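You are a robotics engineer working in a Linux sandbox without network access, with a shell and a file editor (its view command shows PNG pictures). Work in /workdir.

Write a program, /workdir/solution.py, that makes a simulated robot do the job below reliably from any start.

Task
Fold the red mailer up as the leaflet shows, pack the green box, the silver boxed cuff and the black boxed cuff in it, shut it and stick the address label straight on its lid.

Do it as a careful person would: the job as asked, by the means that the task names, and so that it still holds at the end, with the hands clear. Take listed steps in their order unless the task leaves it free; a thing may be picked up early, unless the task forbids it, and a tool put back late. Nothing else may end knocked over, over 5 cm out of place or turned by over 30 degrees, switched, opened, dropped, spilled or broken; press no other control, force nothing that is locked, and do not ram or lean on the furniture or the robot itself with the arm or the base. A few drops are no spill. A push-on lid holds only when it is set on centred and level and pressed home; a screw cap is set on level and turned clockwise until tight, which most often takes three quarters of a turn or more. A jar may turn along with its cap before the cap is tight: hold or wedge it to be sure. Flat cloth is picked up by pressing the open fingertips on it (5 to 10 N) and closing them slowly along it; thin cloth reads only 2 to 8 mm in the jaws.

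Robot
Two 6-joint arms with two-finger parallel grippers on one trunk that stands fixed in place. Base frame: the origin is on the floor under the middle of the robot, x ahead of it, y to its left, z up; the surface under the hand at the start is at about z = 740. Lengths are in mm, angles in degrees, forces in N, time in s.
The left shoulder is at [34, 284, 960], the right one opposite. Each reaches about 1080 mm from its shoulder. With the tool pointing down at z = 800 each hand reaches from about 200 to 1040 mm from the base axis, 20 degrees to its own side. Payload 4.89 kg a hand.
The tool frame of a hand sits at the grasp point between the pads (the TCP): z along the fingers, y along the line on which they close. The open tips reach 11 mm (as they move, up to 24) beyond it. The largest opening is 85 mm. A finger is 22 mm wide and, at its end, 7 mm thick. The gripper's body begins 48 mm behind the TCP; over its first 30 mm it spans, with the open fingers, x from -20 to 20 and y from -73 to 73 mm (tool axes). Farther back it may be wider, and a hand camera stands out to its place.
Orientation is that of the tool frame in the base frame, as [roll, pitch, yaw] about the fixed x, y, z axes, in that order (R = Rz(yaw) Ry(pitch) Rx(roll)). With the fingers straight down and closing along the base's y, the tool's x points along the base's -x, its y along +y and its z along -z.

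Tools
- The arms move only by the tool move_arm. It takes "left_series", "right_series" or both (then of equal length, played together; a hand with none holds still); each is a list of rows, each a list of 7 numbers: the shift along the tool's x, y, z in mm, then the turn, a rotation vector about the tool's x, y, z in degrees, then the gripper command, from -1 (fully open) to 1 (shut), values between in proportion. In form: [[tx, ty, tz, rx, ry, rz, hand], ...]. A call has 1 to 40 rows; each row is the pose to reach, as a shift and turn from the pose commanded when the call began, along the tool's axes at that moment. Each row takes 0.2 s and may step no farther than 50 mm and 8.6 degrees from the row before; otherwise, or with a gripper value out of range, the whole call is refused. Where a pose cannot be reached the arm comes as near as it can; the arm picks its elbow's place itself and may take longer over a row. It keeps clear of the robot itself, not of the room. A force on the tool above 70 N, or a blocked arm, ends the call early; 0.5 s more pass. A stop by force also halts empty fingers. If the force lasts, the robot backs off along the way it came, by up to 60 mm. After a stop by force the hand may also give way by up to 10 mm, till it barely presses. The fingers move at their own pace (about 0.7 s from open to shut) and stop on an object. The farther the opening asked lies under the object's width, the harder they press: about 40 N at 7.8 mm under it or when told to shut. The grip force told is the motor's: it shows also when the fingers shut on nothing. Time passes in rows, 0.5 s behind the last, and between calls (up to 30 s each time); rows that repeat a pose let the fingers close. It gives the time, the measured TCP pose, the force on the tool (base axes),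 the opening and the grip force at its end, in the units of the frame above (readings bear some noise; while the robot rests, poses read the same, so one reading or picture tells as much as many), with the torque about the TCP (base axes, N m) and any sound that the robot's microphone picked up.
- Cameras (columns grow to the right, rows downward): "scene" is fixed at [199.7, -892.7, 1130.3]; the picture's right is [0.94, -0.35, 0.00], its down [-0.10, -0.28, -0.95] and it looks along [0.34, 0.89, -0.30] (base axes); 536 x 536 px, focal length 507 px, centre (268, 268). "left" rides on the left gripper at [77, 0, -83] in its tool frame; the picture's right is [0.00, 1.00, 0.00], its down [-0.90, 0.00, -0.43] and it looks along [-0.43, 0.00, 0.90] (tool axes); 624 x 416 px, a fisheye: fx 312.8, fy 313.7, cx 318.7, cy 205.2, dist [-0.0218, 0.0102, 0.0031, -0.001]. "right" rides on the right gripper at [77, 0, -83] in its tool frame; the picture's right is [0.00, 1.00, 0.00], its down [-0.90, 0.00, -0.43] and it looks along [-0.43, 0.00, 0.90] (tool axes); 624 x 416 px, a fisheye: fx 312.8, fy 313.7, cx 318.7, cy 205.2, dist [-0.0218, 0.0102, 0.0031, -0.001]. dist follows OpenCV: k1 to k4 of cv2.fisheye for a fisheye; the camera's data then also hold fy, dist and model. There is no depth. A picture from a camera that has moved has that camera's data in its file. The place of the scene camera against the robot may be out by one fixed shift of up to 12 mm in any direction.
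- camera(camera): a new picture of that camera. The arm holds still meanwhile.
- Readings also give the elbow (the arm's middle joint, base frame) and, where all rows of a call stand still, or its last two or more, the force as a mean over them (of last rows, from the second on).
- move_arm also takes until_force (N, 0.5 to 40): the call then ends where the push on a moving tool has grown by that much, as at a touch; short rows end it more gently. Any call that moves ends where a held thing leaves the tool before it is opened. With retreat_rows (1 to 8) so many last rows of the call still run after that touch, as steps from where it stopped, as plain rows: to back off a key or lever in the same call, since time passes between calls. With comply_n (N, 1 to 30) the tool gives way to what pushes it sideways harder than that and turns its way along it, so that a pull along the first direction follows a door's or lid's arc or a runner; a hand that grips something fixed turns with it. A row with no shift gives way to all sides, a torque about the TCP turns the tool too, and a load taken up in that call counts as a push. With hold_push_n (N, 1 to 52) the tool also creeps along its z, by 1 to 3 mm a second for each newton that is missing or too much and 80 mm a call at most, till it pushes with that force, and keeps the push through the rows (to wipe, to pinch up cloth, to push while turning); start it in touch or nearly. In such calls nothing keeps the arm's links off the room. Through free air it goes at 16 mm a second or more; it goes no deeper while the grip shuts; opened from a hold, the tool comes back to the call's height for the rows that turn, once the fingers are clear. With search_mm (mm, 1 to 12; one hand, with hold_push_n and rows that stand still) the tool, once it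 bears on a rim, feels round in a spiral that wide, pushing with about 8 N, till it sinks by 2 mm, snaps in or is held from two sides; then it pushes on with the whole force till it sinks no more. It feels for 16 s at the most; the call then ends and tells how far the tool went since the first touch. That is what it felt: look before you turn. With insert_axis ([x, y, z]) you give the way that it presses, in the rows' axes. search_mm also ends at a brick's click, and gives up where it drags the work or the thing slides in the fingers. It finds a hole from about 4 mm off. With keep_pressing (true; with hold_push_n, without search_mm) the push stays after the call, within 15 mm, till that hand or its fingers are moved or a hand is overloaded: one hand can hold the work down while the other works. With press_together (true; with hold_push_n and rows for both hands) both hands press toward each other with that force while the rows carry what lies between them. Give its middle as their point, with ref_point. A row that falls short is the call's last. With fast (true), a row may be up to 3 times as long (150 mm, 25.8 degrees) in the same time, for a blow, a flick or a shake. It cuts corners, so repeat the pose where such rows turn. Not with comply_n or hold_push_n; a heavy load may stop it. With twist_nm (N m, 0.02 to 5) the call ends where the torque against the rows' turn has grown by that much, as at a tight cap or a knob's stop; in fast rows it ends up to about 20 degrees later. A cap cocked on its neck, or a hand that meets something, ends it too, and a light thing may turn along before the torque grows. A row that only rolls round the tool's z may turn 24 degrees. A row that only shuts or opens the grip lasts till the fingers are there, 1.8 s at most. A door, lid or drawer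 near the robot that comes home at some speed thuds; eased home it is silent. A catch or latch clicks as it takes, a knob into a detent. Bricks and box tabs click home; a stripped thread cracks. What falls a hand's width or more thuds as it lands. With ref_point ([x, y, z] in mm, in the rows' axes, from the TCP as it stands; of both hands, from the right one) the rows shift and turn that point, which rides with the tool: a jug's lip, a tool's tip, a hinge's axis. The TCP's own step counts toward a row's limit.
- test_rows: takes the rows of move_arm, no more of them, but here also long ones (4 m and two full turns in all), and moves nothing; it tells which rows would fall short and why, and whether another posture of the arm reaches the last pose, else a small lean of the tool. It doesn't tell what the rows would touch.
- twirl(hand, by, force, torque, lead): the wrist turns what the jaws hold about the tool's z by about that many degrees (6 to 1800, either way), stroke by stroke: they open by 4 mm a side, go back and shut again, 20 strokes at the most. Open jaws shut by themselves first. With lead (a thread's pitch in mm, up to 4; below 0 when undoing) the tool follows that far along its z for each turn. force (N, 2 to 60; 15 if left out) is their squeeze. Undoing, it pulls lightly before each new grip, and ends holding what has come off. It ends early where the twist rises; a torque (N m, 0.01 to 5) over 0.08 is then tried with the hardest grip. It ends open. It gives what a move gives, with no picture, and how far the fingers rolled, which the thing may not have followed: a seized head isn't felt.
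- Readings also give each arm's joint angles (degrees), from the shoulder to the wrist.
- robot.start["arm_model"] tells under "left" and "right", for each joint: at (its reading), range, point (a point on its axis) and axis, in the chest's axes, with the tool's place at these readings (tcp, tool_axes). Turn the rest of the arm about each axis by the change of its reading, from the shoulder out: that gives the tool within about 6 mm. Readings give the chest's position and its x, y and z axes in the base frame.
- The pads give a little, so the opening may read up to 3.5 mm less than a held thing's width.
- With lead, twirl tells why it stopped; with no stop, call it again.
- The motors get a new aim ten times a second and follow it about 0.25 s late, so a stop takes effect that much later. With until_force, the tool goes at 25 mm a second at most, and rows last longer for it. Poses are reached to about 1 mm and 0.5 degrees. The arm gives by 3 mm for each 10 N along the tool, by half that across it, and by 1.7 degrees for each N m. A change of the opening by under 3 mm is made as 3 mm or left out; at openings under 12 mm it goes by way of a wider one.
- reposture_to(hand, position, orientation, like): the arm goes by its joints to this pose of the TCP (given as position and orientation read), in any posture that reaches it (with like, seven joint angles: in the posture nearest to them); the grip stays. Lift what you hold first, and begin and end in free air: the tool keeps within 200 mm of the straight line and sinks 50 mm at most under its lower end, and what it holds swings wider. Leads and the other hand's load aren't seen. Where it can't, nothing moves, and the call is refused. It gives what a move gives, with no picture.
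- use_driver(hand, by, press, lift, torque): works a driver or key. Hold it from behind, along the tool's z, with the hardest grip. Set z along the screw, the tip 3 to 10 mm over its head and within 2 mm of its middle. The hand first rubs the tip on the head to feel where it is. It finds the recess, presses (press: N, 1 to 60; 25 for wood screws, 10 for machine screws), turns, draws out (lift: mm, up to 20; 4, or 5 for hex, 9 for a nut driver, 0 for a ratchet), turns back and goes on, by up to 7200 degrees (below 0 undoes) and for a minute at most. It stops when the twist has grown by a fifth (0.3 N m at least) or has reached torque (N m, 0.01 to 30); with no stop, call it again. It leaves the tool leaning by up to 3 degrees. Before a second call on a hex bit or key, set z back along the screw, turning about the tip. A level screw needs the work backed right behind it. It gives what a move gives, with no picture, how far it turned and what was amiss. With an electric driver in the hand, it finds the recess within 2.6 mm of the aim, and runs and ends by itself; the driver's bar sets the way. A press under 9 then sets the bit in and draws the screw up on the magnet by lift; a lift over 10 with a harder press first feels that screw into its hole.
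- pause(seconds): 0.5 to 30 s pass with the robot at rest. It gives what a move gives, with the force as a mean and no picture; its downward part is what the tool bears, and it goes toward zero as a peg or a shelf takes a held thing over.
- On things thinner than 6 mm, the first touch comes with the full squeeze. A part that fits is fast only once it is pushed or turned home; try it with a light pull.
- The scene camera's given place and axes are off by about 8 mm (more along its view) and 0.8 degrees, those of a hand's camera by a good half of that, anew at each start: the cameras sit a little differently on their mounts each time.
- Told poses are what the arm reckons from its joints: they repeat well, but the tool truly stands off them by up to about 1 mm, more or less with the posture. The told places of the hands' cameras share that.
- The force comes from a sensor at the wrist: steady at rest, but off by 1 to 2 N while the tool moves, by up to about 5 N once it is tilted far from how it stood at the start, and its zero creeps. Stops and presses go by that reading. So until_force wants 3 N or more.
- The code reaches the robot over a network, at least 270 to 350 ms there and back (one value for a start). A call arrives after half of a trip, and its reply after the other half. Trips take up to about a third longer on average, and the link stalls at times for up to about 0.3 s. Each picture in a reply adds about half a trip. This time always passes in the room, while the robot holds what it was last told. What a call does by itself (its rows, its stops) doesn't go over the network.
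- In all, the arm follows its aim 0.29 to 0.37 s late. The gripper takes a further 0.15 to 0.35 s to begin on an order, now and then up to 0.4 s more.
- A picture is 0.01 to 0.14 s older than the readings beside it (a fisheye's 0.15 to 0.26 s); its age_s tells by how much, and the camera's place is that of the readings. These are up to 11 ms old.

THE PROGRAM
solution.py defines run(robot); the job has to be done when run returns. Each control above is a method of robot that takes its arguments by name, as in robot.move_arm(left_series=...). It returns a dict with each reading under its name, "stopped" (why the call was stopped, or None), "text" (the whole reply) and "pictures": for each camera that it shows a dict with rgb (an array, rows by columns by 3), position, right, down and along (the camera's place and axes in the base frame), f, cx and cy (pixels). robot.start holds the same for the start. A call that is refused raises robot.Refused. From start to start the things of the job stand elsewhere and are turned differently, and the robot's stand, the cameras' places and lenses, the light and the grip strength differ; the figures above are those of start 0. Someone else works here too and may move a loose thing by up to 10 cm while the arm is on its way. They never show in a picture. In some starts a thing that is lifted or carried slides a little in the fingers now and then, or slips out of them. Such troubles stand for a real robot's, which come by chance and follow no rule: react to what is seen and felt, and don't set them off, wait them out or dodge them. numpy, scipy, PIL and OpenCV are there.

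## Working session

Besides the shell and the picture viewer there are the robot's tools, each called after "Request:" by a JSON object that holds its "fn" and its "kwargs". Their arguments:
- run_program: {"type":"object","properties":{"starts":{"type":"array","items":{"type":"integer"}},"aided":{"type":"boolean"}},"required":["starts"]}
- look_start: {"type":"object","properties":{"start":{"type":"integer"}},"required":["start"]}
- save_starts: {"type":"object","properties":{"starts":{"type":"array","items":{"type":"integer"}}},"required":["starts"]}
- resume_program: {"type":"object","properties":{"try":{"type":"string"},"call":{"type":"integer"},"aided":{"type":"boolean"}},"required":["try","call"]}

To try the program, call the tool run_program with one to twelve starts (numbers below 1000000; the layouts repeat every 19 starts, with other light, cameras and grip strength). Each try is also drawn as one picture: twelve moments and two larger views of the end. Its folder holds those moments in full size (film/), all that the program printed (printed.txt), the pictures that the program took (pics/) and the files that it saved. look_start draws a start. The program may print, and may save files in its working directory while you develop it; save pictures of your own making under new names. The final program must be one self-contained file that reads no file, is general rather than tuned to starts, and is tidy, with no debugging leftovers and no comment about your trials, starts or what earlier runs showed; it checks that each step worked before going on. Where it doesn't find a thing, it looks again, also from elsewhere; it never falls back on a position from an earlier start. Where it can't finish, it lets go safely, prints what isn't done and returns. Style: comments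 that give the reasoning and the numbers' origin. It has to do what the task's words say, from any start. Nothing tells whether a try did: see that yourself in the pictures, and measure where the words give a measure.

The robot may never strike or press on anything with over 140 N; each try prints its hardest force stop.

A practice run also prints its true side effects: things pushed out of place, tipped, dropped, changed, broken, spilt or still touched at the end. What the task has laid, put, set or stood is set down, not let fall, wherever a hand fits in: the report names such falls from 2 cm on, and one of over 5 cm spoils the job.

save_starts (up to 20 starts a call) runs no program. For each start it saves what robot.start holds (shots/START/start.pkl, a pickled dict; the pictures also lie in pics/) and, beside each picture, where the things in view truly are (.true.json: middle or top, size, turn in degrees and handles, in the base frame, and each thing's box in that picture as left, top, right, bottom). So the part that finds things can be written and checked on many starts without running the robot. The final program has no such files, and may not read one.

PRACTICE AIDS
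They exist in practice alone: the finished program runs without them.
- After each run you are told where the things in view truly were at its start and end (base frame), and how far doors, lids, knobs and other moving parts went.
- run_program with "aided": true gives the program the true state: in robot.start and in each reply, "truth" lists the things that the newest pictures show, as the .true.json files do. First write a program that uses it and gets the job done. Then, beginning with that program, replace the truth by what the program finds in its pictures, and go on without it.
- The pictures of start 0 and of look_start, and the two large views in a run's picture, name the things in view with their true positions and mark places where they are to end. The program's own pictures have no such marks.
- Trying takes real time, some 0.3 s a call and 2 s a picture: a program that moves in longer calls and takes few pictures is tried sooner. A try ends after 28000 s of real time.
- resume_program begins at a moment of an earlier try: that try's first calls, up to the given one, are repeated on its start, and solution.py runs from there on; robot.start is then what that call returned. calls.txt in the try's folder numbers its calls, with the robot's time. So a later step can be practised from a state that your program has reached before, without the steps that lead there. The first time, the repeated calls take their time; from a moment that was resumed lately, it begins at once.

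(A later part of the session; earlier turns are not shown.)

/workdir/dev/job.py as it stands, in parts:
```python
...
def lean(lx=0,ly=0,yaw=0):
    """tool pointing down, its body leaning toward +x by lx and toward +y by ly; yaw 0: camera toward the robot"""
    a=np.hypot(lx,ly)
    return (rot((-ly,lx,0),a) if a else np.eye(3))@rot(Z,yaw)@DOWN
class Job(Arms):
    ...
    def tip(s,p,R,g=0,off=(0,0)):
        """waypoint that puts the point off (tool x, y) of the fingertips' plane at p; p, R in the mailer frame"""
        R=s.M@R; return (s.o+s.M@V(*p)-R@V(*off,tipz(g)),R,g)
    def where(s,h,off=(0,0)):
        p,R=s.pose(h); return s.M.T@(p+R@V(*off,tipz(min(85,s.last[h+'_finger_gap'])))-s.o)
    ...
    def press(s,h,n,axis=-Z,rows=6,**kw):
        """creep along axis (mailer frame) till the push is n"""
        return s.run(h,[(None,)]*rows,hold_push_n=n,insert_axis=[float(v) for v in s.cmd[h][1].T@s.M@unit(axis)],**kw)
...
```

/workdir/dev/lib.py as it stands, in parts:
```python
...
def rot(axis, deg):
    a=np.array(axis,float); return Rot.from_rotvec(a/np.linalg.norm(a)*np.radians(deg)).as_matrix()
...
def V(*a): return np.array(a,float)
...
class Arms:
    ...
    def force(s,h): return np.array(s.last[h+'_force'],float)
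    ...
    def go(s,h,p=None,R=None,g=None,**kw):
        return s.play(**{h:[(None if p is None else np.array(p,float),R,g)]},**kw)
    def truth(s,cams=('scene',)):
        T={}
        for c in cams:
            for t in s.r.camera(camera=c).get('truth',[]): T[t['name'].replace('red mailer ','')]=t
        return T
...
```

Request:
{"fn": "resume_program", "kwargs": {"try": "059_start0", "call": 562, "aided": true}}

```text
start 0: the program ran to its end; ended at 860 s after 56 calls; force stops 0; side effects: po label is still touched; picture: runs/060_start0/film.png
truly, at the start (base frame, mm): red mailer middle [531.0, -30.0, 741.0], turned -89.0 degrees; green box middle [397.0, 284.0, 751.0], turned -23.0 degrees; red mailer inside top [535.0, -30.0, 743.0], turned -89.0 degrees; boxed cuff middle [547.0, -377.0, 774.0], turned 65.0 degrees; boxed cuff middle [730.0, -280.0, 774.0], turned -57.0 degrees; address label middle [614.0, 282.0, 815.0], turned -61.0 degrees; red mailer right inner wall middle [537.0, -268.0, 741.0], turned to 0.0 degrees (shut 90.0, open 0.0); label feeder middle [643.0, 298.0, 777.0], turned -61.0 degrees; red mailer right wall top middle [536.0, -226.0, 741.0], turned to 0.0 degrees (shut 90.0, open 0.0); red mailer left back ear middle [632.0, 113.0, 741.0], turned to 0.0 degrees (shut 90.0, open 0.0); red mailer right outer wall middle [535.0, -183.0, 741.0], turned to -0.0 degrees (shut 90.0, open 0.0); red mailer left lid wing middle [738.0, 107.0, 741.0], turned to 0.0 degrees (shut 90.0, open 0.0); red mailer left wall top middle [526.0, 166.0, 741.0], turned to 0.0 degrees (shut 90.0, open 0.0); red mailer left inner wall middle [525.0, 208.0, 741.0], turned to 0.0 degrees (shut 90.0, open 0.0); red mailer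 right front ear middle [430.0, -173.0, 741.0], turned to -0.0 degrees (shut 90.0, open 0.0); red mailer left outer wall middle [527.0, 123.0, 741.0], turned to -0.0 degrees (shut 90.0, open 0.0)
truly, at the end (base frame, mm): red mailer middle [571.0, -170.0, 741.0], turned -89.0 degrees; address label middle [573.0, -194.0, 833.0], turned -92.0 degrees; red mailer lid middle [572.0, -170.0, 818.0], turned to 91.3 degrees (shut 90.0, open 0.0); red mailer right wall top middle [572.0, -280.0, 820.0], turned to 93.7 degrees (shut 90.0, open 0.0); red mailer front wall middle [504.0, -170.0, 781.0], turned to 89.4 degrees (shut 90.0, open 0.0); red mailer tuck flap middle [508.0, -170.0, 780.0], turned to 88.3 degrees (shut 90.0, open 0.0); red mailer right lid wing middle [574.0, -270.0, 788.0], turned to 93.0 degrees (shut 90.0, open 0.0); red mailer right inner wall middle [572.0, -276.0, 781.0], turned to 85.7 degrees (shut 90.0, open 0.0); red mailer right outer wall middle [572.0, -283.0, 781.0], turned to 89.7 degrees (shut 90.0, open 0.0); red mailer back wall middle [637.0, -169.0, 781.0], turned to 90.7 degrees (shut 90.0, open 0.0); red mailer left wall top middle [570.0, -59.0, 820.0], turned to 93.0 degrees (shut 90.0, open 0.0); red mailer left lid wing middle [572.0, -69.0, 788.0], turned to 93.3 degrees (shut 90.0, open 0.0); red mailer left inner wall middle [570.0, -63.0, 781.0], turned to 86.5 degrees (shut 90.0, open 0.0); red mailer left outer wall middle [570.0, -56.0, 781.0], turned to 89.7 degrees (shut 90.0, open 0.0)
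truly, parts that move: red mailer right inner wall turns from 90 (shut) to 0 (open) degrees: 0 at the start, 0 to 85.7 on the way, 85.7 at the end; red mailer right wall top turns from 90 (shut) to 0 (open) degrees: 0 at the start, 0 to 93.8 on the way, 93.7 at the end; red mailer left back ear turns from 90 (shut) to 0 (open) degrees: 0 at the start, 0 to 0 on the way, 0 at the end; red mailer right outer wall turns from 90 (shut) to 0 (open) degrees: -0 at the start, -0 to 89.7 on the way, 89.7 at the end; red mailer left lid wing turns from 90 (shut) to 0 (open) degrees: 0 at the start, 0 to 93.4 on the way, 93.3 at the end; red mailer left wall top turns from 90 (shut) to 0 (open) degrees: 0 at the start, 0 to 93 on the way, 93 at the end; red mailer left inner wall turns from 90 (shut) to 0 (open) degrees: 0 at the start, 0 to 86.5 on the way, 86.5 at the end; red mailer right front ear turns from 90 (shut) to 0 (open) degrees: -0 at the start, -0 to -0 on the way, -0 at the end
press(33, 0, 5) [33.2 -0.1 81.2] [ 0.   0.2 -0.8] [-0.9 -0.8  5.4] L (array([ 0.4,  0. , 95. ]), -92.0, 2) 89.6
  tug [ 1.2 -1.8  1.4] [ 0.   0.  -0.2] L (array([-3.6, -1.1, 95. ]), -92.0, 2) 87.4
press(33, 0, 12) [33.3  0.2 81.4] [ 1.3  1.  -2.6] [-2.6 -0.6 11.8] L (array([-0.6, -1. , 94. ]), -91.0, 0) 89.9
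  tug [ 1.  -0.4  0.9] [ 0.5 -0.4  0. ] L (array([-3.6, -1.1, 95. ]), -92.0, 2) 88.1
press(0, 0, 12) [-0.1  0.3 79.5] [ 1.7  0.7 -4.3] [-2.5 -1.1 12.1] L (array([-1.6, -1. , 92. ]), -91.0, 2) 91.5
  tug [ 0.6 -0.7  1.5] [ 0.4 -0.2 -0.2] L (array([-3.6, -1.1, 93. ]), -92.0, 9) 91.3
press(33, 33, 12) [32.9 32.6 80.5] [-0.3 -0.6  1.1] [-3.1 -1.3 11.6] L (array([-1.6, -1. , 93. ]), -91.0, 8) 91.5
  tug [ 1.6 -1.   1.3] [ 0.4 -0.1  0. ] L (array([-3.6, -1.1, 93. ]), -92.0, 10) 91.4
press(33, -33, 12) [ 32.9 -33.3  85.8] [ 2.1 -3.9 -2.6] [-2.3 -0.1 12.5] L (array([-2.6, -1. , 94. ]), -91.0, 1) 90.2
  tug [ 0.8 -1.   0.7] [ 0.2 -0.1 -0.1] L (array([-3.6, -1.1, 95. ]), -92.0, 3) 89.3
press(0, 33, 12) [-0.4 33.1 79.1] [ 1.8  1.4 -5.8] [-2.6 -1.  11.2] L (array([-0.6, -1. , 92. ]), -91.0, 2) 91.4
  tug [-0.6 -1.1  1.4] [ 0.  -0.5 -0.2] L (array([-3.6, -1.1, 94. ]), -92.0, 4) 91.5
press(0, 0, 25) [-0.7 -0.4 79.1] [ 2.1  0.6 -4.6] [-6.2 -2.3 27. ] L (array([ 0.4, -1. , 92. ]), -92.0, 2) 91.5
  tug [ 0.7 -1.2  1.3] [ 0.1 -0.3 -0.5] L (array([-1.5, -2. , 93. ]), -93.0, 8) 91.3
```

```bash
cd /workdir; cat > tmp/e.py <<'EOF'
def run(robot,J=None):
    J=Job(robot); J.cams=('scene',); J.only=('l',)
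    BO,BM=V(573,-168,740),rot(Z,-1)
    O=BO+BM@V(0,-24,0); J.o,J.M=O,BM
    def show(tag,cams=('scene',)):
        T=J.truth(cams); t=T.get('address label'); f=T.get('lid')
        print(tag,J.force('left'),J.force('right'),'L',t and (BM.T@(t['centre']-O),t['yaw'],t['tilt']),f and (f['now'],f['centre'])); return t
    RR=lean(0,0,90); p,R=J.cmd['left']
    for x,y,n in ((33,0,0),(33,0,5),(33,0,12)):
        if n:
            J.run('right',[J.tip((x,y,110),RR,0),J.tip((x,y,90),RR,0)]); J.run('right',[J.tip((x,y,70),RR,0)],until_force=3,step=2); J.press('right',n,rows=6); show(f'press{x,y,n} {J.where("right")}')
            J.run('right',[J.tip((x,y,110),RR,0)])
        J.go('left',p-X*16,R,step=4); show('  tug'); J.go('left',p,R,step=4); show('  back')
EOF
cat dev/lib.py dev/job.py tmp/e.py > solution.py
```

```text
(no output)
```

Request:
{"fn": "resume_program", "kwargs": {"try": "059_start0", "call": 562, "aided": true}}

```text
start 0: the program ran to its end; ended at 811 s after 22 calls; force stops 0; side effects: po label is still touched; picture: runs/061_start0/film.png
truly, at the start (base frame, mm): red mailer middle [531.0, -30.0, 741.0], turned -89.0 degrees; green box middle [397.0, 284.0, 751.0], turned -23.0 degrees; red mailer inside top [535.0, -30.0, 743.0], turned -89.0 degrees; boxed cuff middle [547.0, -377.0, 774.0], turned 65.0 degrees; boxed cuff middle [730.0, -280.0, 774.0], turned -57.0 degrees; address label middle [614.0, 282.0, 815.0], turned -61.0 degrees; red mailer right inner wall middle [537.0, -268.0, 741.0], turned to 0.0 degrees (shut 90.0, open 0.0); label feeder middle [643.0, 298.0, 777.0], turned -61.0 degrees; red mailer right wall top middle [536.0, -226.0, 741.0], turned to 0.0 degrees (shut 90.0, open 0.0);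 red mailer left back ear middle [632.0, 113.0, 741.0], turned to 0.0 degrees (shut 90.0, open 0.0); red mailer right outer wall middle [535.0, -183.0, 741.0], turned to -0.0 degrees (shut 90.0, open 0.0); red mailer left lid wing middle [738.0, 107.0, 741.0], turned to 0.0 degrees (shut 90.0, open 0.0); red mailer left wall top middle [526.0, 166.0, 741.0], turned to 0.0 degrees (shut 90.0, open 0.0); red mailer left inner wall middle [525.0, 208.0, 741.0], turned to 0.0 degrees (shut 90.0, open 0.0); red mailer right front ear middle [430.0, -173.0, 741.0], turned to -0.0 degrees (shut 90.0, open 0.0); red mailer left outer wall middle [527.0, 123.0, 741.0], turned to -0.0 degrees (shut 90.0, open 0.0)
truly, at the end (base frame, mm): red mailer middle [572.0, -167.0, 741.0], turned -91.0 degrees; address label middle [571.0, -192.0, 835.0], turned -91.0 degrees; red mailer lid middle [573.0, -167.0, 822.0], turned to 88.3 degrees (shut 90.0, open 0.0); red mailer right wall top middle [571.0, -278.0, 820.0], turned to 93.7 degrees (shut 90.0, open 0.0); red mailer tuck flap middle [508.0, -167.0, 787.0], turned to 91.3 degrees (shut 90.0, open 0.0); red mailer right lid wing middle [571.0, -268.0, 792.0], turned to 93.0 degrees (shut 90.0, open 0.0); red mailer front wall middle [505.0, -167.0, 781.0], turned to 89.4 degrees (shut 90.0, open 0.0); red mailer back wall middle [638.0, -168.0, 781.0], turned to 90.4 degrees (shut 90.0, open 0.0); red mailer right inner wall middle [571.0, -274.0, 781.0], turned to 85.7 degrees (shut 90.0, open 0.0); red mailer right outer wall middle [571.0, -281.0, 781.0], turned to 89.7 degrees (shut 90.0, open 0.0); red mailer left wall top middle [573.0, -57.0, 820.0], turned to 93.0 degrees (shut 90.0, open 0.0); red mailer left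 lid wing middle [573.0, -67.0, 792.0], turned to 93.3 degrees (shut 90.0, open 0.0); red mailer left inner wall middle [573.0, -61.0, 781.0], turned to 86.5 degrees (shut 90.0, open 0.0); red mailer left outer wall middle [573.0, -54.0, 781.0], turned to 89.7 degrees (shut 90.0, open 0.0); red mailer left front ear middle [537.0, -57.0, 780.0], turned to 89.6 degrees (shut 90.0, open 0.0); mailer leaflet middle [985.0, 46.0, 873.0], turned -92.0 degrees
truly, parts that move: red mailer right inner wall turns from 90 (shut) to 0 (open) degrees: 0 at the start, 0 to 85.7 on the way, 85.7 at the end; red mailer right wall top turns from 90 (shut) to 0 (open) degrees: 0 at the start, 0 to 93.8 on the way, 93.7 at the end; red mailer left back ear turns from 90 (shut) to 0 (open) degrees: 0 at the start, 0 to 0 on the way, 0 at the end; red mailer right outer wall turns from 90 (shut) to 0 (open) degrees: -0 at the start, -0 to 89.7 on the way, 89.7 at the end; red mailer left lid wing turns from 90 (shut) to 0 (open) degrees: 0 at the start, 0 to 93.3 on the way, 93.3 at the end; red mailer left wall top turns from 90 (shut) to 0 (open) degrees: 0 at the start, 0 to 93 on the way, 93 at the end; red mailer left inner wall turns from 90 (shut) to 0 (open) degrees: 0 at the start, 0 to 86.5 on the way, 86.5 at the end; red mailer right front ear turns from 90 (shut) to 0 (open) degrees: -0 at the start, -0 to -0 on the way, -0 at the end
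  tug [-0.4 -1.1  1.6] [-0.2 -0.3  0.1] L (array([-15.6,  -0.3,  94. ]), -91.0, 3) (90.1, [573.0, -168.0, 819.0])
  back [-1.3  0.2  1.1] [ 0.1 -0.4  0.2] L (array([-0.6, -0. , 94. ]), -91.0, 3) (90.1, [573.0, -168.0, 819.0])
press(33, 0, 5) [33.6  0.1 81.7] [-0.2 -0.2 -0.3] [-0.7 -0.8  4.8] L (array([-0.6, -0. , 95. ]), -91.0, 0) (88.9, [574.0, -168.0, 821.0])
  tug [ 1.2 -0.9  1.4] [ 0.3  0.2 -0.1] L (array([-14.6,  -0.3,  95. ]), -91.0, 2) (88.8, [560.0, -168.0, 821.0])
  back [-1.3  0.4  0.9] [ 0.6  0.3 -0.2] L (array([-1.6, -0. , 95. ]), -91.0, 1) (88.8, [572.0, -168.0, 821.0])
press(33, 0, 12) [32.8 -0.1 81.1] [ 1.2  0.5 -2.8] [-2.6 -1.1 12.1] L (array([-1.6, -0. , 94. ]), -91.0, 1) (90.0, [573.0, -168.0, 820.0])
  tug [ 0.9 -0.3  1. ] [ 0.1  0.3 -0.2] L (array([-15.6,  -1.3,  95. ]), -92.0, 1) (87.8, [559.0, -168.0, 822.0])
  back [-1.7 -0.3  2.2] [ 0.2  0.1 -0.4] L (array([-1.6, -0. , 95. ]), -91.0, 1) (88.3, [573.0, -167.0, 822.0])
```

```bash
cd /workdir; for r in 040_start0 041_start0 042_start0 043_start0 044_start0 045_start0 047_start0 048_start0; do echo "== $r"; awk '/^def run\(robot/{p=1} p' runs/$r/solution.py; done; cat runs/044_start0/printed.txt runs/048_start0/printed.txt | cut -c1-200
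```

```text
== 040_start0
def run(robot,J=None):
    J=J or Job(robot); J.look('start',('scene','left','right')); J.park(); J.cams=('scene','left','right')
    J.back_wall(); J.front_wall()
== 041_start0
def run(robot,J=None):
    J=Job(robot); J.cams=('scene','left','right'); J.look('start')
    J.front_wall(); J.ears(1); J.log('Left ears'); J.ears(-1); J.log('Right ears'); J.true_walls(-1); J.log('True')
== 042_start0
def run(robot,J=None):
    J=Job(robot); J.cams=('scene','left','right'); J.look('start')
    J.hold_floor(-1); J.look('Held'); J.side(-1); J.log('Side'); J.roll(-1); J.look('Right side')
    J.hold_floor(1); J.look('Held'); J.side(1); J.log('Side'); J.roll(1); J.look('Left side')
== 043_start0
def run(robot,J=None):
    s=Job(robot); s.cams=('right',); s.look('start'); sd=-1; h='right'; s.gap[h]=24
    def two(y,z,g,pitch=0): return s.tip((XR,sd*y,z),lean(pitch,0),g,(0,sd*g/2))
    def L(t): s.log(t); print('      ',s.where(h),s.last[h+'_finger_gap'],s.last[h+'_finger_force'],'click' in s.last['text'])
    for z in (34,30,27): s.run(h,[two(116,z,24)]); L(f'Z{z}')
    for g in (19,15,11):
        s.run(h,[two(116,28,g)]+[two(116,28,g,p) for p in (5,-5,5,-5,0)]); L(f'G{g}')
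    s.run(h,[(None,None,40)]*2); L('Open')
    s.run(h,[s.tip((XR,sd*108,28),DOWN,40)]); L('Centred')
    s.press(h,48,rows=10); L('Pressed')
    s.rise(h,120); L('Up')
== 044_start0
def run(robot,J=None):
    J=Job(robot); J.cams=('right',); J.look('start'); J.gap['right']=24
    J.run('right',[J.two(-1,116,30,0,24)]); J.latch(-1); J.cams=('scene','left','right'); J.look('Right side')
    J.hold_floor(1); J.look('Held'); J.side(1); J.log('Side'); J.roll(1); J.look('Left side')
== 045_start0
def run(robot,J=None):
    J=Job(robot); J.cams=('scene','left'); J.look('Start')
    J.rise('right',170); J.rise('left',170)
    J.play(left=[(V(380,260,960),DOWN,85)],right=[(V(520,-480,960),DOWN,85)])
    (c,yaw),=J.things('green box',('left',))
    w=weigh(J,'left'); J.pick('left',c,yaw,40,16); J.rise('left',150); print('green',weigh(J,'left')-w)
    J.put('left',(J.o+J.M@V(12,0,0))[:2],J.M@DOWN,19); J.look('Green')
    J.go('left',V(420,150,980))
    for y,p in ((54,V(690,-630)),(-54,V(540,-630))):
        J.go('right',V(*p,960),DOWN,85)
        c,yaw=min(J.things('boxed cuff',('right',)),key=lambda k:np.linalg.norm(k[0]-p))
        w=weigh(J,'right'); J.pick('right',c,yaw,58,58); J.rise('right',170); print('cuff',weigh(J,'right')-w)
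        J.go('right',J.o+J.M@V(5,-230,170))
        J.put('right',(J.o+J.M@V(11,y,0))[:2],J.M@DOWN,61,110); J.look('Cuff',('right',))
        J.go('right',J.o+J.M@V(-10,-230,171))
    J.go('right',J.o+J.M@V(-10,-50,300)); T=J.look('Packed',('scene','left','right'))
== 047_start0
def run(robot,J=None):
    J=Job(robot); J.gap['right']=85; J.cams=('scene','left'); J.look('start')
    for y,p in ((54,V(690,-630)),(-54,V(540,-630))):
        J.go('right',V(*p,960),DOWN,85)
        w=weigh(J,'right'); J.pick('right','boxed cuff',p,58,68,40); J.rise('right',170); print('cuff',weigh(J,'right')-w)
        J.go('right',J.o+J.M@V(5,-230,170))
        J.put('right',(J.o+J.M@V(11,y,0))[:2],J.M@DOWN,43+tipz(58),110); J.look('cuff',('right',))
        J.go('right',J.o+J.M@V(-10,-230,171))
    J.go('right',J.o+J.M@V(-10,-50,300)); J.cams=('scene','left','right'); J.look('Packed')
    J.hold_lid(1); J.look('Held'); J.go('left',None,None,0)
    J.wing(1,150); J.wing(1,170,40); J.wing(1,180,40); J.wing(1,190,40)
== 048_start0
def run(robot,J=None):
    J=Job(robot); J.cams=('scene','left','right'); J.only=('l','tf','llw','rlw'); J.look('start')
    J.hold_lid(1); J.look('Held'); J.go('left',None,None,0); J.wing(1); J.free_lid(1); J.go('right',V(520,-420,1060),DOWN,0); J.look('free')
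    J.hold_lid(-1); J.look('Held'); J.wing(-1); J.go('right',V(520,-480,1000),DOWN,0)
    J.tuck(); J.shut()
    J.go('left',J.o+V(0,0,260),DOWN); T=J.look('End')
    print([t for n,t in T.items() if 'goal' in n or n=='lid'])
G19 382.7 | ([543.0, -165.0, 741.0], -92.0, 0) bw=89 fw=91 lbe=91 lfe=92 riw=74 rlw=-28 row=89 rwt=91 | F [-4.4  3.4 30. ] [-0.7  7.3  8. ]
G14 387.6 | ([543.0, -165.0, 741.0], -92.0, 0) bw=89 fw=91 lbe=91 lfe=91 rfe=90 riw=96 rlw=-28 row=89 rwt=76 | F [-4.6  2.8 30.2] [0.8 7.6 4.9]
G0 392.5 | ([543.0, -165.0, 741.0], -92.0, 0) bw=89 fw=91 lbe=91 lfe=91 rfe=90 riw=109 rlw=-28 row=90 rwt=71 | F [-4.8  3.5 30.6] [ 0.6 -1.7  2.4]
Open 394.7 | ([543.0, -165.0, 741.0], -92.0, 0) bw=89 fw=91 lbe=91 lfe=91 rfe=90 riw=102 rlw=-28 row=90 rwt=78 | F [-4.7  3.  29.9] [0.3 0.1 0.3]
True
Pressed 399.1 | ([543.0, -165.0, 741.0], -92.0, 0) bw=89 fw=91 lbe=91 lfe=91 rfe=90 riw=86 row=90 rwt=95 | F [-2.5  1.9 28.1] [-7.7  0.1 44.7]
Right side 401.2 | ([543.0, -165.0, 741.0], -92.0, 0) bw=89 fw=91 lbe=91 lfe=91 l=-10 rfe=90 riw=86 rlw=-28 row=90 rwt=94 | F [-4.   2.9 29.3] [ 0.5  0.1 -0.3]
Held 415.5 | ([543.0, -165.0, 741.0], -92.0, 0) bw=89 fw=91 lbe=91 lfe=91 l=-10 riw=86 rlw=-28 row=90 rwt=94 | F [ 0.2 -0.8 -0.7] [-6.3 -0.9 29.7]
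Side 454.6 | ([543.0, -165.0, 741.0], -92.0, 0) bw=89 fw=91 lbe=91 lfe=91 liw=25 low=90 lwt=40 l=-10 riw=86 row=90 rwt=94 | F [0.  3.8 1.3] [-3.8 -1.8 29.3]
G19 466.7 | ([543.0, -165.0, 741.0], -92.0, 0) bw=89 fw=91 lfe=90 liw=68 low=89 lwt=96 l=-10 rbe=90 riw=86 rlw=-28 row=90 rwt=94 | F [-1.9 -5.3  5.8] [-3.3 -1.4 29.1]
G14 472.5 | ([543.0, -165.0, 741.0], -92.0, 0) bw=89 fw=91 lfe=90 liw=94 low=89 lwt=77 l=-10 rbe=90 riw=86 row=90 rwt=94 | F [ 0.2 -5.8  5.6] [-2.6 -0.9 27.9]
G0 478.5 | ([543.0, -165.0, 741.0], -92.0, 0) bw=89 fw=91 lfe=90 liw=108 low=90 lwt=72 l=-10 rbe=90 riw=86 row=90 rwt=94 | F [0.9 1.7 2.3] [-3.7 -1.3 29.5]
Open 481.7 | ([543.0, -165.0, 741.0], -92.0, 0) bw=89 fw=91 lfe=90 liw=102 low=90 lwt=77 l=-10 rbe=90 riw=86 row=90 rwt=94 | F [-0.7 -0.7 -0.1] [-3.6 -1.1 28.7]
True
Pressed 486.9 | ([543.0, -165.0, 741.0], -92.0, 0) bw=89 fw=91 lfe=90 liw=86 low=90 lwt=94 l=-10 rbe=90 riw=86 row=90 rwt=94 | F [-10.5   5.4  44.4] [-3.  -1.9 29.8]
Left side 489.9 | ([543.0, -165.0, 741.0], -92.0, 0) bw=89 fw=91 lfe=90 liw=86 low=90 lwt=93 l=-10 rbe=90 riw=86 rlw=-28 row=90 rwt=94 | F [-0.5 -0.4  0.4] [-4.3 -1.9 31.1]
Held 609.7 | ([543.0, -164.0, 741.0], -92.0, 0) l=-2 rlw=-28 tf=2 | F [-0.4 -0.2  0.5] [ 1.1  1.3 20.6]
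Max 622.7 | ([543.0, -164.0, 741.0], -92.0, 0) llw=169 l=-2 rlw=-28 tf=2 | F [-0.6  3.  -0.1] [ 2.2 -0.2 20.6]
Rest 626.7 | ([543.0, -164.0, 741.0], -92.0, 0) llw=94 l=-2 rlw=-28 tf=2 | F [0.8 2.2 0.1] [ 1.4 -0.7 20.1]
Held 651.5 | ([543.0, -164.0, 741.0], -92.0, 0) llw=94 l=-2 rlw=-28 tf=1 | F [ 0.8  1.9 18.8] [ 0.2 -0.1  0.1]
Max 662.4 | ([543.0, -164.0, 741.0], -92.0, 0) llw=94 l=-2 rlw=169 tf=1 | F [ 1.3  1.7 20.1] [ 1.5 -0.4  2.5]
Rest 666.5 | ([543.0, -164.0, 741.0], -92.0, 0) llw=94 l=-2 rlw=93 tf=1 | F [ 0.8  2.7 20.8] [2.4 1.  2.5]
Tuck max 682.9 | ([586.0, -166.0, 741.0], -91.0, 0) llw=93 l=3 rlw=93 tf=91 | F [-0.3  5.2 13.6] [ 0.5 -0.6  0.4]
Tuck rest 692.6 | ([584.0, -167.0, 741.0], -91.0, 0) llw=93 l=-6 rlw=93 tf=42 | F [0.6 1.4 0.4] [0.3 0.1 0. ]
Above 703.7 | ([584.0, -167.0, 741.0], -91.0, 0) llw=93 l=-3 rlw=93 tf=51 | F [-0.3  0.2  1.6] [ 0.7 -0.3  0.1]
V105 707.1 | ([584.0, -167.0, 741.0], -91.0, 0) llw=93 l=9 rlw=93 tf=100 | F [-1.8 -2.4  5. ] [ 0.2  0.  -0.4]
Vee 710.6 | ([584.0, -167.0, 741.0], -91.0, 0) llw=93 l=19 rlw=93 tf=112 | F [-1.8  0.3  4. ] [ 0.4 -0.3  0.3]
V40 714.9 | ([584.0, -167.0, 741.0], -91.0, 0) llw=93 l=37 rlw=93 tf=114 | F [-0.5  0.6  2.7] [ 0.1 -0.1  0.2]
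V63 718.5 | ([584.0, -167.0, 741.0], -91.0, 0) llw=93 l=60 rlw=93 tf=115 | F [-0.8 -1.2  3.2] [ 0.2 -0.5  0.3]
Down 722.7 | ([573.0, -168.0, 741.0], -91.0, 0) llw=93 l=90 rlw=93 tf=90 | F [ 0.2 -1.5  2.6] [ 0.1 -0.4 -0.1]
Shut 727.2 | None llw=93 l=90 rlw=93 tf=90 | F [-0.3 -0.3  0.2] [ 0.4 -0.3  0.1]
End 732.1 | None llw=93 l=90 rlw=93 tf=90 | F [-0.6 -0.6  0.1] [ 0.2 -0.1  0.1]
[{'name': 'red mailer lid', 'centre': [573.0, -168.0, 819.0], 'moves': 'turns', 'axis': [-0.01, -1.0, 0.0], 'pivot': [638.0, -168.0, 820.0], 'now': 90.2, 'shut_open': [90.0, 0.0]}]
```

```bash
cd /workdir; cat dev/rep.py; sed -n 1,214p dev/sim.py | cut -c1-220
```

```text
import sys,time,traceback,atexit; sys.path.insert(0,'/workdir/dev')
exec(open('/workdir/dev/lib.py').read()+open('/workdir/dev/job.py').read())
from sim import Sim
def setup(view=None,layout=0,imp=2,pre={},**kw):
    S=Sim(layout,**{'things':False,'kk':1.8,**kw}); S.m.opt.impratio=imp; S.preset(**pre); J=Job(S); J.look()
    def hook(t):
        if view is not None: S.snap(t,**view)
        c=[c for c in S.contacts() if not c[0].endswith('/floor') or 'pad' not in c[0]]
        if c: print('      ',c)
        if S.notes: top(S,4)
    J.hook=hook
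    if view is not None: atexit.register(lambda:(S.film and S.sheet(),top(S)))
    return S,J

def top(S,n=6):
    print('   notes',sorted(S.notes.items(),key=lambda k:-k[1])[:n]); S.notes={}
def save(S,J,n):
    pickle.dump((S,{k:v for k,v in J.__dict__.items() if k not in('hook','r')}),open(f'/workdir/tmp/{n}.pkl','wb'))
def load(n,view=None):
    S,D=pickle.load(open(f'/workdir/tmp/{n}.pkl','rb')); S.film=[]; S.notes={}; J=Job(S); J.__dict__.update(D)
    def hook(t):
        if view is not None: S.snap(t,**view)
        c=[c for c in S.contacts() if not c[0].endswith('/floor') or 'pad' not in c[0]]
        if c: print('      ',c[:4])
        if S.notes: top(S,4)
    J.hook=hook
    if view is not None: atexit.register(lambda:(S.film and S.sheet(),top(S)))
    return S,J
"""Rough local replica: blank, table, floating grippers. Design aid only."""
import numpy as np, mujoco, cv2, pickle, json, glob, copy
from scipy.spatial.transform import Rotation as Rot
from kin import Kin
def tipz(gap): return 11-44+np.sqrt(57.5**2-(37-(85.4-gap)/2)**2)
def f(a): return ' '.join(f'{v/1000:.5f}' for v in np.ravel(a))
def quat(R): return Rot.from_matrix(R).as_quat()[[3,0,1,2]]
def panels():
    P={'floor':(None,(0,0),None,0,[(-66.5,-113),(66.5,-113),(66.5,113),(-66.5,113)])}
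    rect=lambda a,b,c,d:[(a,c),(b,c),(b,d),(a,d)]
    P['front wall']=('floor',(-66.5,0),(0,1,0),220,rect(-145.5,-66.5,-110,110))
    P['back wall']=('floor',(66.5,0),(0,-1,0),220,rect(66.5,145.5,-110,110))
    P['lid']=('back wall',(145.5,0),(0,-1,0),204,rect(145.5,275,-102,102))
    P['tuck flap']=('lid',(275,0),(0,-1,0),190,[(275,-95),(325,-95),(341,-88),(347,-73),(347,73),(341,88),(325,95),(275,95)])
    for n,s in (('left',1),('right',-1)):
        ax=(s,0,0)
        for w,e in (('front',-1),('back',1)):
            P[f'{n} {w} ear']=(w+' wall',(e*106,s*110),ax,73,[(e*(66.5+a),s*(110+b)) for a,b in ((4,0),(77,0),(77,35),(62,60),(4,60))])
        P[n+' lid wing']=('lid',(210,s*102),ax,120,[(a,s*b) for a,b in ((150,102),(270,102),(246,168),(207,168),(175,150),(157,125))])
        P[n+' outer wall']=('floor',(0,s*113),ax,133,rect(-66.5,66.5,s*113,s*192))
        P[n+' wall top']=(n+' outer wall',(0,s*192),ax,126,rect(-63,63,s*192,s*199))
        P[n+' inner wall']=(n+' wall top',(0,s*199),ax,122,[(-61,s*199),(61,s*199),(58.5,s*276.3),(-58.5,s*276.3)])
    return P
class Refused(Exception): pass
class Sim:
    Refused=Refused
    def __init__(s,layout=0,mu_card=.4,mu_table=.4,mu_pad=.8,frac=.6,kk=1.,things=True,edge=None):
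        st=pickle.load(open(f'/workdir/shots/{layout}/start.pkl','rb')); s.st=st; s.frac=frac
        T={}
        for fn in glob.glob(f'/workdir/shots/{layout}/pics/*.true.json'):
            for t in json.load(open(fn))['things']: T[t['name']+(str(t['centre'][:2]) if 'cuff' in t['name'] else '')]=t
        P=s.P=panels(); m=T['red mailer']; asset=''
        def body(n):
            nonlocal asset
            par,o,ax,L,poly=P[n]; v=[(x-o[0],y-o[1],z) for x,y in poly for z in (-1.5,1.5)]
            asset+=f'<mesh name="{n}" vertex="{f(v)}"/>'
            if par: x=f'<body name="{n}" pos="{f((o[0]-P[par][1][0],o[1]-P[par][1][1],0))}"><joint name="{n}" axis="{ax[0]} {ax[1]} 0" stiffness="{kk*.0032*57.3*L/220}" frictionloss="{kk*.0032*8.4*L/220}" solreffriction=
            else: x=f'<body name="{n}" pos="{f((*m["centre"][:2],741.5))}" euler="0 0 {m["yaw"]+90}"><freejoint/>'
            x+=f'<geom name="{n}" type="mesh" mesh="{n}" density="220" friction="{mu_card}" rgba=".85 .2 .17 1"/>'
            return x+''.join(body(k) for k in P if P[k][0]==n)+'</body>'
        W=body('floor'); edge=edge or m['centre'][0]-175
        W+=f'<geom name="table" type="box" pos="{f((edge+400,-200,720))}" size=".4 .8 .02" friction="{mu_table}" priority="1" rgba=".75 .62 .42 1"/>'
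        W+='<geom name="trunk" group="1" type="box" pos=".06 0 .767" size=".11 .55 .03" contype="0" conaffinity="0" rgba=".3 .3 .3 1"/>'
        s.things=[]
        for i,(k,t) in enumerate(T.items()):
            if things and t['name'] in ('boxed cuff','green box','label feeder'):
                s.things.append((t['name'],f't{i}',t['size']))
                W+=f'<body name="t{i}" pos="{f((*t["centre"][:2],740+t["size"][2]/2))}" euler="0 0 {t["yaw"]}"><freejoint/><geom name="{t["name"]}{i}" type="box" size="{f(np.array(t["size"])/2)}" density="400" friction="
        eq=act=''
        for h in ('left','right'):
            G=lambda n,c,z,t='box':f'<geom name="{h} {n}" type="{t}" pos="{f(c)}" size="{f(z)}" mass=".02" contype="2" conaffinity="1" friction="{mu_pad if "pad" in n else .5}" priority="2" rgba="{".3 .3 .34" if h=="left
            W+=f'<body name="{h}" gravcomp="1"><freejoint name="{h}"/><inertial pos="0 0 0" mass="2" diaginertia=".02 .02 .02"/><geom size=".0001" pos=".15 .15 -.25" contype="0" conaffinity="0"/><geom size=".0001" pos="-
            W+=G('palm',(0,0,-87),(30,37,17))+G('palm2',(0,0,-60),(12,20,12))+G('body',(0,0,-150),(37.5,52),'cylinder')+G('camera',(82,0,-93),(18,20,15))+G('bracket',(50,0,-112),(30,15,5))+G('plug',(-41,0,-97),(12,18,18)
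            for i in (1,-1):
                W+=G(f'knuckle{i}',(0,0,0),(19.5,5,29))+G(f'link{i}',(0,0,0),(14,6,24))+G(f'driver{i}',(0,0,0),(14,6,18))
                W+=f'<body gravcomp="1"><joint name="{h}y{i}" type="slide" axis="0 {i} 0" damping="150" armature="1" range="0 .0428" solreflimit=".003 1"/><joint name="{h}z{i}" type="slide" axis="0 0 1" stiffness="40000"
                W+=G(f'pad{i}',(0,i*3.5,-18.75),(11,3.5,18.75))+G(f'back{i}',(0,i*9,-28),(10,3,21))+G(f'follower{i}',(0,i*16,-51),(13.5,15,9))+'</body>'
            W+='</body>'
            eq+=f'<joint joint1="{h}y1" joint2="{h}y-1" solref=".003 1"/>'
            for k in range(6): W+=f'<body name="{h}c{k}" mocap="true"><geom name="{h} arm{k}" type="capsule" size=".04 .1" contype="0" conaffinity="0" rgba=".7 .8 .9 1"/></body>'
        s.m=mujoco.MjModel.from_xml_string(f'<mujoco><option timestep=".001" integrator="implicitfast" cone="elliptic" impratio="10"><flag midphase="disable" multiccd="enable"/></option><default><geom solref=".004 1" sol
        s.d=mujoco.MjData(s.m); s.H={}; s.kin={}
        s.hinges=[n for n in P if n!='floor']; s.qa=np.array([s.m.joint(n).qposadr[0] for n in s.hinges])
        for h in ('left','right'):
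            p=np.array(st[h+'_position']); R=Rot.from_euler('xyz',st[h+'_orientation'],degrees=True).as_matrix(); s.kin[h]=Kin(st,h)
            s.H[h]=dict(p=p,R=R,ap=p.copy(),aR=R.copy(),g=85.,ag=85.,F=np.zeros(3),T=np.zeros(3),q=s.kin[h].at.copy(),gf=0.,keep=None)
            s.d.joint(h).qpos=np.r_[p/1000,quat(R)]
            for i in (1,-1): s.d.joint(f'{h}y{i}').qpos=.0425; s.d.joint(f'{h}z{i}').qpos=.011
        s.latched=set(); s.heard=''; s.hi=np.zeros(len(s.qa)); s.back=np.zeros(len(s.qa)); s.notes={}; s.film=[]; s.view=None; s.tick(); s.start=s.reply(); s.start['truth']=s.truth()
    def __getstate__(s): return s.__dict__
    def tick(s):
        m,d=s.m,s.d
        for h,H in s.H.items():
            if H['keep'] is not None:
                ax,N=H['keep']; H['p']=H['p']+ax*np.clip(N+H['F']@ax,-8,8)*2*.004
            H['ap']=H['ap']+(H['p']-H['ap'])*.04; rv=Rot.from_matrix(H['aR'].T@H['R']).as_rotvec()
            if rv@rv>1e-12: H['aR']=H['aR']@Rot.from_rotvec(rv*.04).as_matrix()
            H['ag']+=np.clip(H['g']-H['ag'],-.5,.5)
            j=d.joint(h); p=j.qpos[:3]*1000; R=np.zeros(9); mujoco.mju_quat2Mat(R,j.qpos[3:]); R=R.reshape(3,3)
            Fs=R@(np.array([6.,6.,3.3])*(R.T@(H['ap']-p))); E=H['aR']@R.T; Ts=34*.5*np.array([E[2,1]-E[1,2],E[0,2]-E[2,0],E[1,0]-E[0,1]])
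            dv=m.jnt_dofadr[j.id]; m.dof_damping[dv:dv+3]=180; m.dof_damping[dv+3:dv+6]=1.5
            d.xfrc_applied[m.body(h).id]=np.r_[Fs,Ts]; H['now']=(p.copy(),R)
            H['F']=.8*H['F']+.2*(180*j.qvel[:3]-Fs); H['T']=-Ts
            gap=H['gap']=max(0.,(d.joint(h+'y1').qpos[0]+d.joint(h+'y-1').qpos[0])*1000); tz=tipz(min(gap,86))
            H['gf']=np.clip((gap-H['ag']+(8 if H['ag']<.1 else 0))*(5+10*(abs(gap-H['ag'])<1.3 or gap<H['ag'])),-40,40)
            for i in (1,-1):
                d.qfrc_applied[m.joint(f'{h}y{i}').dofadr[0]]=-H['gf']; m.qpos_spring[m.joint(f'{h}z{i}').qposadr[0]]=tz/1000
                if abs(gap-H.get('lg',-9))>.3:
                    a=np.array([gap/2+7.5,tz-51]); b=np.array([gap/2+25,tz-57]); c=np.array([63-(85-gap)*.15,-93+(85-gap)*.22])
                    for n,u,v in (('knuckle',np.array([13.,-84]),a),('link',c,b),('driver',np.array([30.6,-90]),c)):
                        g=m.geom(f'{h} {n}{i}'); mid=(u+v)/2; an=np.arctan2(-(v-u)[0]*i,(v-u)[1])
                        g.pos=np.array([0,mid[0]*i,mid[1]])/1000; g.quat=[np.cos(an/2),np.sin(an/2),0,0]; m.geom_sameframe[g.id]=0
            if abs(gap-H.get('lg',-9))>.3: H['lg']=gap
        q=np.degrees(d.qpos[s.qa]); up=q>s.hi; s.hi=np.maximum(s.hi,q); r0=s.frac*np.maximum(0,s.hi-26.5)
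        s.back=np.where(up,0,np.maximum(s.back,s.frac*(r0-q-26.5))); s.back=np.minimum(s.back,np.maximum(0,s.frac*(s.hi-q)+(s.hi<27)*99))
        m.qpos_spring[s.qa]=np.radians(r0-s.back)
        for n in ('left','right'):
            k=[s.hinges.index(f'{n} {w}') for w in ('outer wall','wall top','inner wall')]
            if n not in s.latched and q[k[1]]>78 and abs(q[k].sum()-270)<5 and q[k[0]]>85:
                s.latched.add(n); s.heard='heard: click, click'
                for i in k: m.jnt_stiffness[m.joint(s.hinges[i]).id]=8; m.dof_damping[m.joint(s.hinges[i]).dofadr[0]]=.03
            if n in s.latched: m.qpos_spring[s.qa[k]]=np.pi/2
        mujoco.mj_step(m,d,4)
    def ang(s,n): return float(np.degrees(s.d.joint(n).qpos[0]))
    def preset(s,at=None,**kw):
        if at: s.d.qpos[:7]=[at[0]/1000,at[1]/1000,.7415,1,0,0,0]
        for n,a in kw.items():
            k=[h for h in s.hinges if ''.join(w[0] for w in h.split())==n][0]
            s.d.joint(k).qpos=np.radians(a); i=s.hinges.index(k); s.hi[i]=max(0,a/s.frac+12.5)*(a>0); s.back[i]=max(0,-a-8)
        for _ in range(50): s.tick()
    def note(s,k,v=1.): s.notes[k]=max(s.notes.get(k,0),round(float(v),1))
    def row_end(s):
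        m,d=s.m,s.d; caps={}
        for h,H in s.H.items():
            H['q'],e=s.kin[h].ik(*H['now'],H['q'])
            if e>1: s.note(h+' unreachable',e)
            if min(abs(H['q'][4]),180-abs(H['q'][4]))<18: s.note(h+' singular')
            for k,(a,b,r) in enumerate(s.kin[h].capsules(H['q'])):
                g=m.geom(f'{h} arm{k}'); L=np.linalg.norm(b-a); g.size[:2]=r/1000,L/2000; m.geom_rbound[g.id]=(r+L/2)/1000
                i=m.body(f'{h}c{k}').mocapid[0]; d.mocap_pos[i]=(a+b)/2000; qq=np.zeros(4); mujoco.mju_quatZ2Vec(qq,(b-a)/L); d.mocap_quat[i]=qq
        if not hasattr(s,'pairs'):
            N=[m.geom(i).name for i in range(m.ngeom)]; s.N=N; side=lambda n:n.split()[0] if (n and n.split()[0] in s.H and n not in s.P) else None
            s.pairs=np.array([(i,j) for i,a in enumerate(N) for j,b in enumerate(N) if (side(a)=='left' and side(b)=='right') or (side(a) and b and not side(b) and ('arm' in a and not(b=='trunk' and a[-1] in '0') or b=='
        near=np.linalg.norm(d.geom_xpos[s.pairs[:,0]]-d.geom_xpos[s.pairs[:,1]],axis=1)<m.geom_rbound[s.pairs].sum(1)+.012
        for i,j in s.pairs[near]:
            ds=mujoco.mj_geomDistance(m,d,i,j,.012,None)*1000
            if ds<10 and ds!=0: s.note(f'near {s.N[i]}/{s.N[j]}',10-ds)
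        o=np.zeros(6)
        for h,H in s.H.items():
            for sg in (1,-1):
                tot=0
                for i,c in enumerate(d.contact):
                    for g,k in ((c.geom1,-1),(c.geom2,1)):
                        if s.N[g] in (f'{h} pad{sg}',f'{h} back{sg}'):
                            mujoco.mj_contactForce(m,d,i,o); tot+=-sg*k*(o[:3]@c.frame.reshape(3,3))@H['now'][1][:,1]
                if tot>1.2 and H['gap']>5: s.note(f'fold {h}{sg}',tot)
        for c,fo in s.contacts():
            if fo>.3 and any(k in c for k in ('knuckle','link','driver','palm','body','camera','plug','bracket','follower','cuff','green','feeder')): s.note('touch '+c,fo)
    def contacts(s):
        C={}; o=np.zeros(6)
        for i,c in enumerate(s.d.contact):
            a,b=s.m.geom(c.geom1).name,s.m.geom(c.geom2).name
            if 'table' in (a,b) and not any(k in a+b for k in ('pad','back1','back-1','follower','link','camera')): continue
            mujoco.mj_contactForce(s.m,s.d,i,o); C[a+'/'+b]=C.get(a+'/'+b,0)+o[0]
        return [(k,round(float(v),1)) for k,v in C.items() if v>.05]
    def reply(s,stopped=None):
        heard,s.heard=s.heard,''
        r=dict(stopped=stopped,text=heard,time_s=s.d.time,pictures={})
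        for k in ('arm_model','chest axes','chest position'): r[k]=s.st[k]
        for h,H in s.H.items():
            r[h+'_position']=list(H['now'][0]); r[h+'_orientation']=list(Rot.from_matrix(H['now'][1]).as_euler('xyz',degrees=True))
            r[h+'_force']=list(H['F']); r[h+'_ft_torque']=list(H['T']); r[h+'_finger_gap']=H['gap']; r[h+'_finger_force']=abs(H['gf']); r[h+'_joint angles']=list(np.insert(H['q'],2,0))
        return r
    def truth(s):
        T=[]; d=s.d
        for n,b,size in [('red mailer','floor',None)]+s.things:
            R=d.body(b).xmat.reshape(3,3)
            T.append(dict(name=n,centre=list((d.body(b).xpos*1000).round(1).tolist()),size=size,yaw=round(float(np.degrees(np.arctan2(R[1,0],R[0,0])))-90*(b=='floor'),1),tilt=round(float(np.degrees(np.arccos(min(1,R[2,2]
        for n in s.hinges: T.append(dict(name='red mailer '+n,now=s.ang(n),pivot=list(d.joint(n).xanchor*1000),axis=list(d.joint(n).xaxis)))
        return T
    def camera(s,camera):
        r=s.reply(); r['truth']=s.truth(); return r
    def pause(s,seconds):
        for _ in range(int(min(seconds,2)*250)): s.tick()
        return s.reply()
    def move_arm(s,left_series=None,right_series=None,until_force=None,hold_push_n=None,keep_pressing=False,insert_axis=(0,0,1),**kw):
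        S={h:np.array(r,float) for h,r in (('left',left_series),('right',right_series)) if r is not None}
        base={h:(s.H[h]['p'].copy(),s.H[h]['R'].copy(),s.H[h]['F'].copy()) for h in S}; stop=None
        prev={h:np.zeros(7) for h in S}; creep={h:np.zeros(3) for h in S}
        for h in S: s.H[h]['keep']=None
        for i in range(len(next(iter(S.values())))):
            n=50
            for h in S:
                dl=np.linalg.norm(S[h][i,:3]-prev[h][:3])
                if dl>50.01: raise Refused('step')
                if until_force: n=max(n,int(dl/25*250))
                s.H[h]['g']=(1-S[h][i,6])/2*85
                if np.abs(S[h][i,:6]-prev[h][:6]).max()<1e-6: n=max(n,int(abs(s.H[h]['g']-s.H[h]['ag'])/.5))
            for k in range(1,n+1):
                for h in S:
                    H=s.H[h]; p0,R0,F0=base[h]; r=prev[h]+(S[h][i]-prev[h])*k/n
                    if hold_push_n:
                        ax=R0@np.array(insert_axis,float); creep[h]+=ax*np.clip(hold_push_n+H['F']@ax,-8,8)*2*.004
                    H['p']=p0+R0@r[:3]+creep[h]; H['R']=R0@Rot.from_rotvec(r[3:6],degrees=True).as_matrix()
                    dr=R0@(S[h][i,:3]-prev[h][:3])
                    if until_force and dr@dr>1e-6 and -(H['F']-F0)@dr/np.linalg.norm(dr)>until_force: stop='the force changed by as much as was asked'
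                    if np.linalg.norm(H['F'])>70: stop='force above 70'
                s.tick()
                if stop: break
            prev={h:S[h][i] for h in S}; s.row_end()
            if s.view: s.snap()
            if stop: break
        for h in S:
            H=s.H[h]
            if stop: H['p'],H['R']=H['now'][0].copy(),H['now'][1].copy(); H['ap']=H['p'].copy()
            if hold_push_n and keep_pressing: H['keep']=(base[h][1]@np.array(insert_axis,float),hold_push_n)
        for _ in range(125): s.tick()
        s.row_end()
        return s.reply(stop)
    def render(s,az=-60,el=25,at=(0,0,70),dist=900,fov=420,size=(330,260)):
        o=s.d.body('floor').xpos*1000+at; a,e=np.radians([az,el]); fw=-np.array([np.cos(e)*np.cos(a),np.cos(e)*np.sin(a),np.sin(e)])
        rt=np.cross(fw,[0,0,1]); rt/=np.linalg.norm(rt); dn=np.cross(fw,rt); w,h=size; k=fov/dist/w
        u,v=np.meshgrid((np.arange(w)-w/2)*k,(np.arange(h)-h/2)*k); D=fw+u[...,None]*rt+v[...,None]*dn; D/=np.linalg.norm(D,axis=2)[...,None]
        ids=np.zeros(w*h,np.int32); ds=np.zeros(w*h); nm=np.zeros(w*h*3); c=(o-fw*dist)/1000
        adr=s.m.body_bvhadr.copy(); s.m.body_bvhadr[:]=-1; mujoco.mj_multiRay(s.m,s.d,c,D.ravel(),np.array([1,0,0,0,0,0],np.uint8),1,-1,ids,ds,nm,w*h,5.); s.m.body_bvhadr[:]=adr
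        ids=ids.reshape(h,w); sh=.45+.55*np.abs(nm.reshape(h,w,3)@(np.array([.35,-.5,.79])))
        im=s.m.geom_rgba[ids][...,2::-1]*sh[...,None]; im[ids<0]=1
        im[1:][ids[1:]!=ids[:-1]]*=.45; im[:,1:][ids[:,1:]!=ids[:,:-1]]*=.45
        return (im*255).astype(np.uint8)
    def snap(s,tag='',**kw):
        im=s.render(**{**(s.view or {}),**kw}); cv2.putText(im,tag,(3,12),0,.45,(200,0,0),1); s.film.append(im)
    def sheet(s,fn='/workdir/tmp/a.png',nc=4):
        F=s.film+[s.film[0]*0]*(-len(s.film)%nc); cv2.imwrite(fn,np.vstack([np.hstack(F[i:i+nc]) for i in range(0,len(F),nc)])); s.film=[]
```

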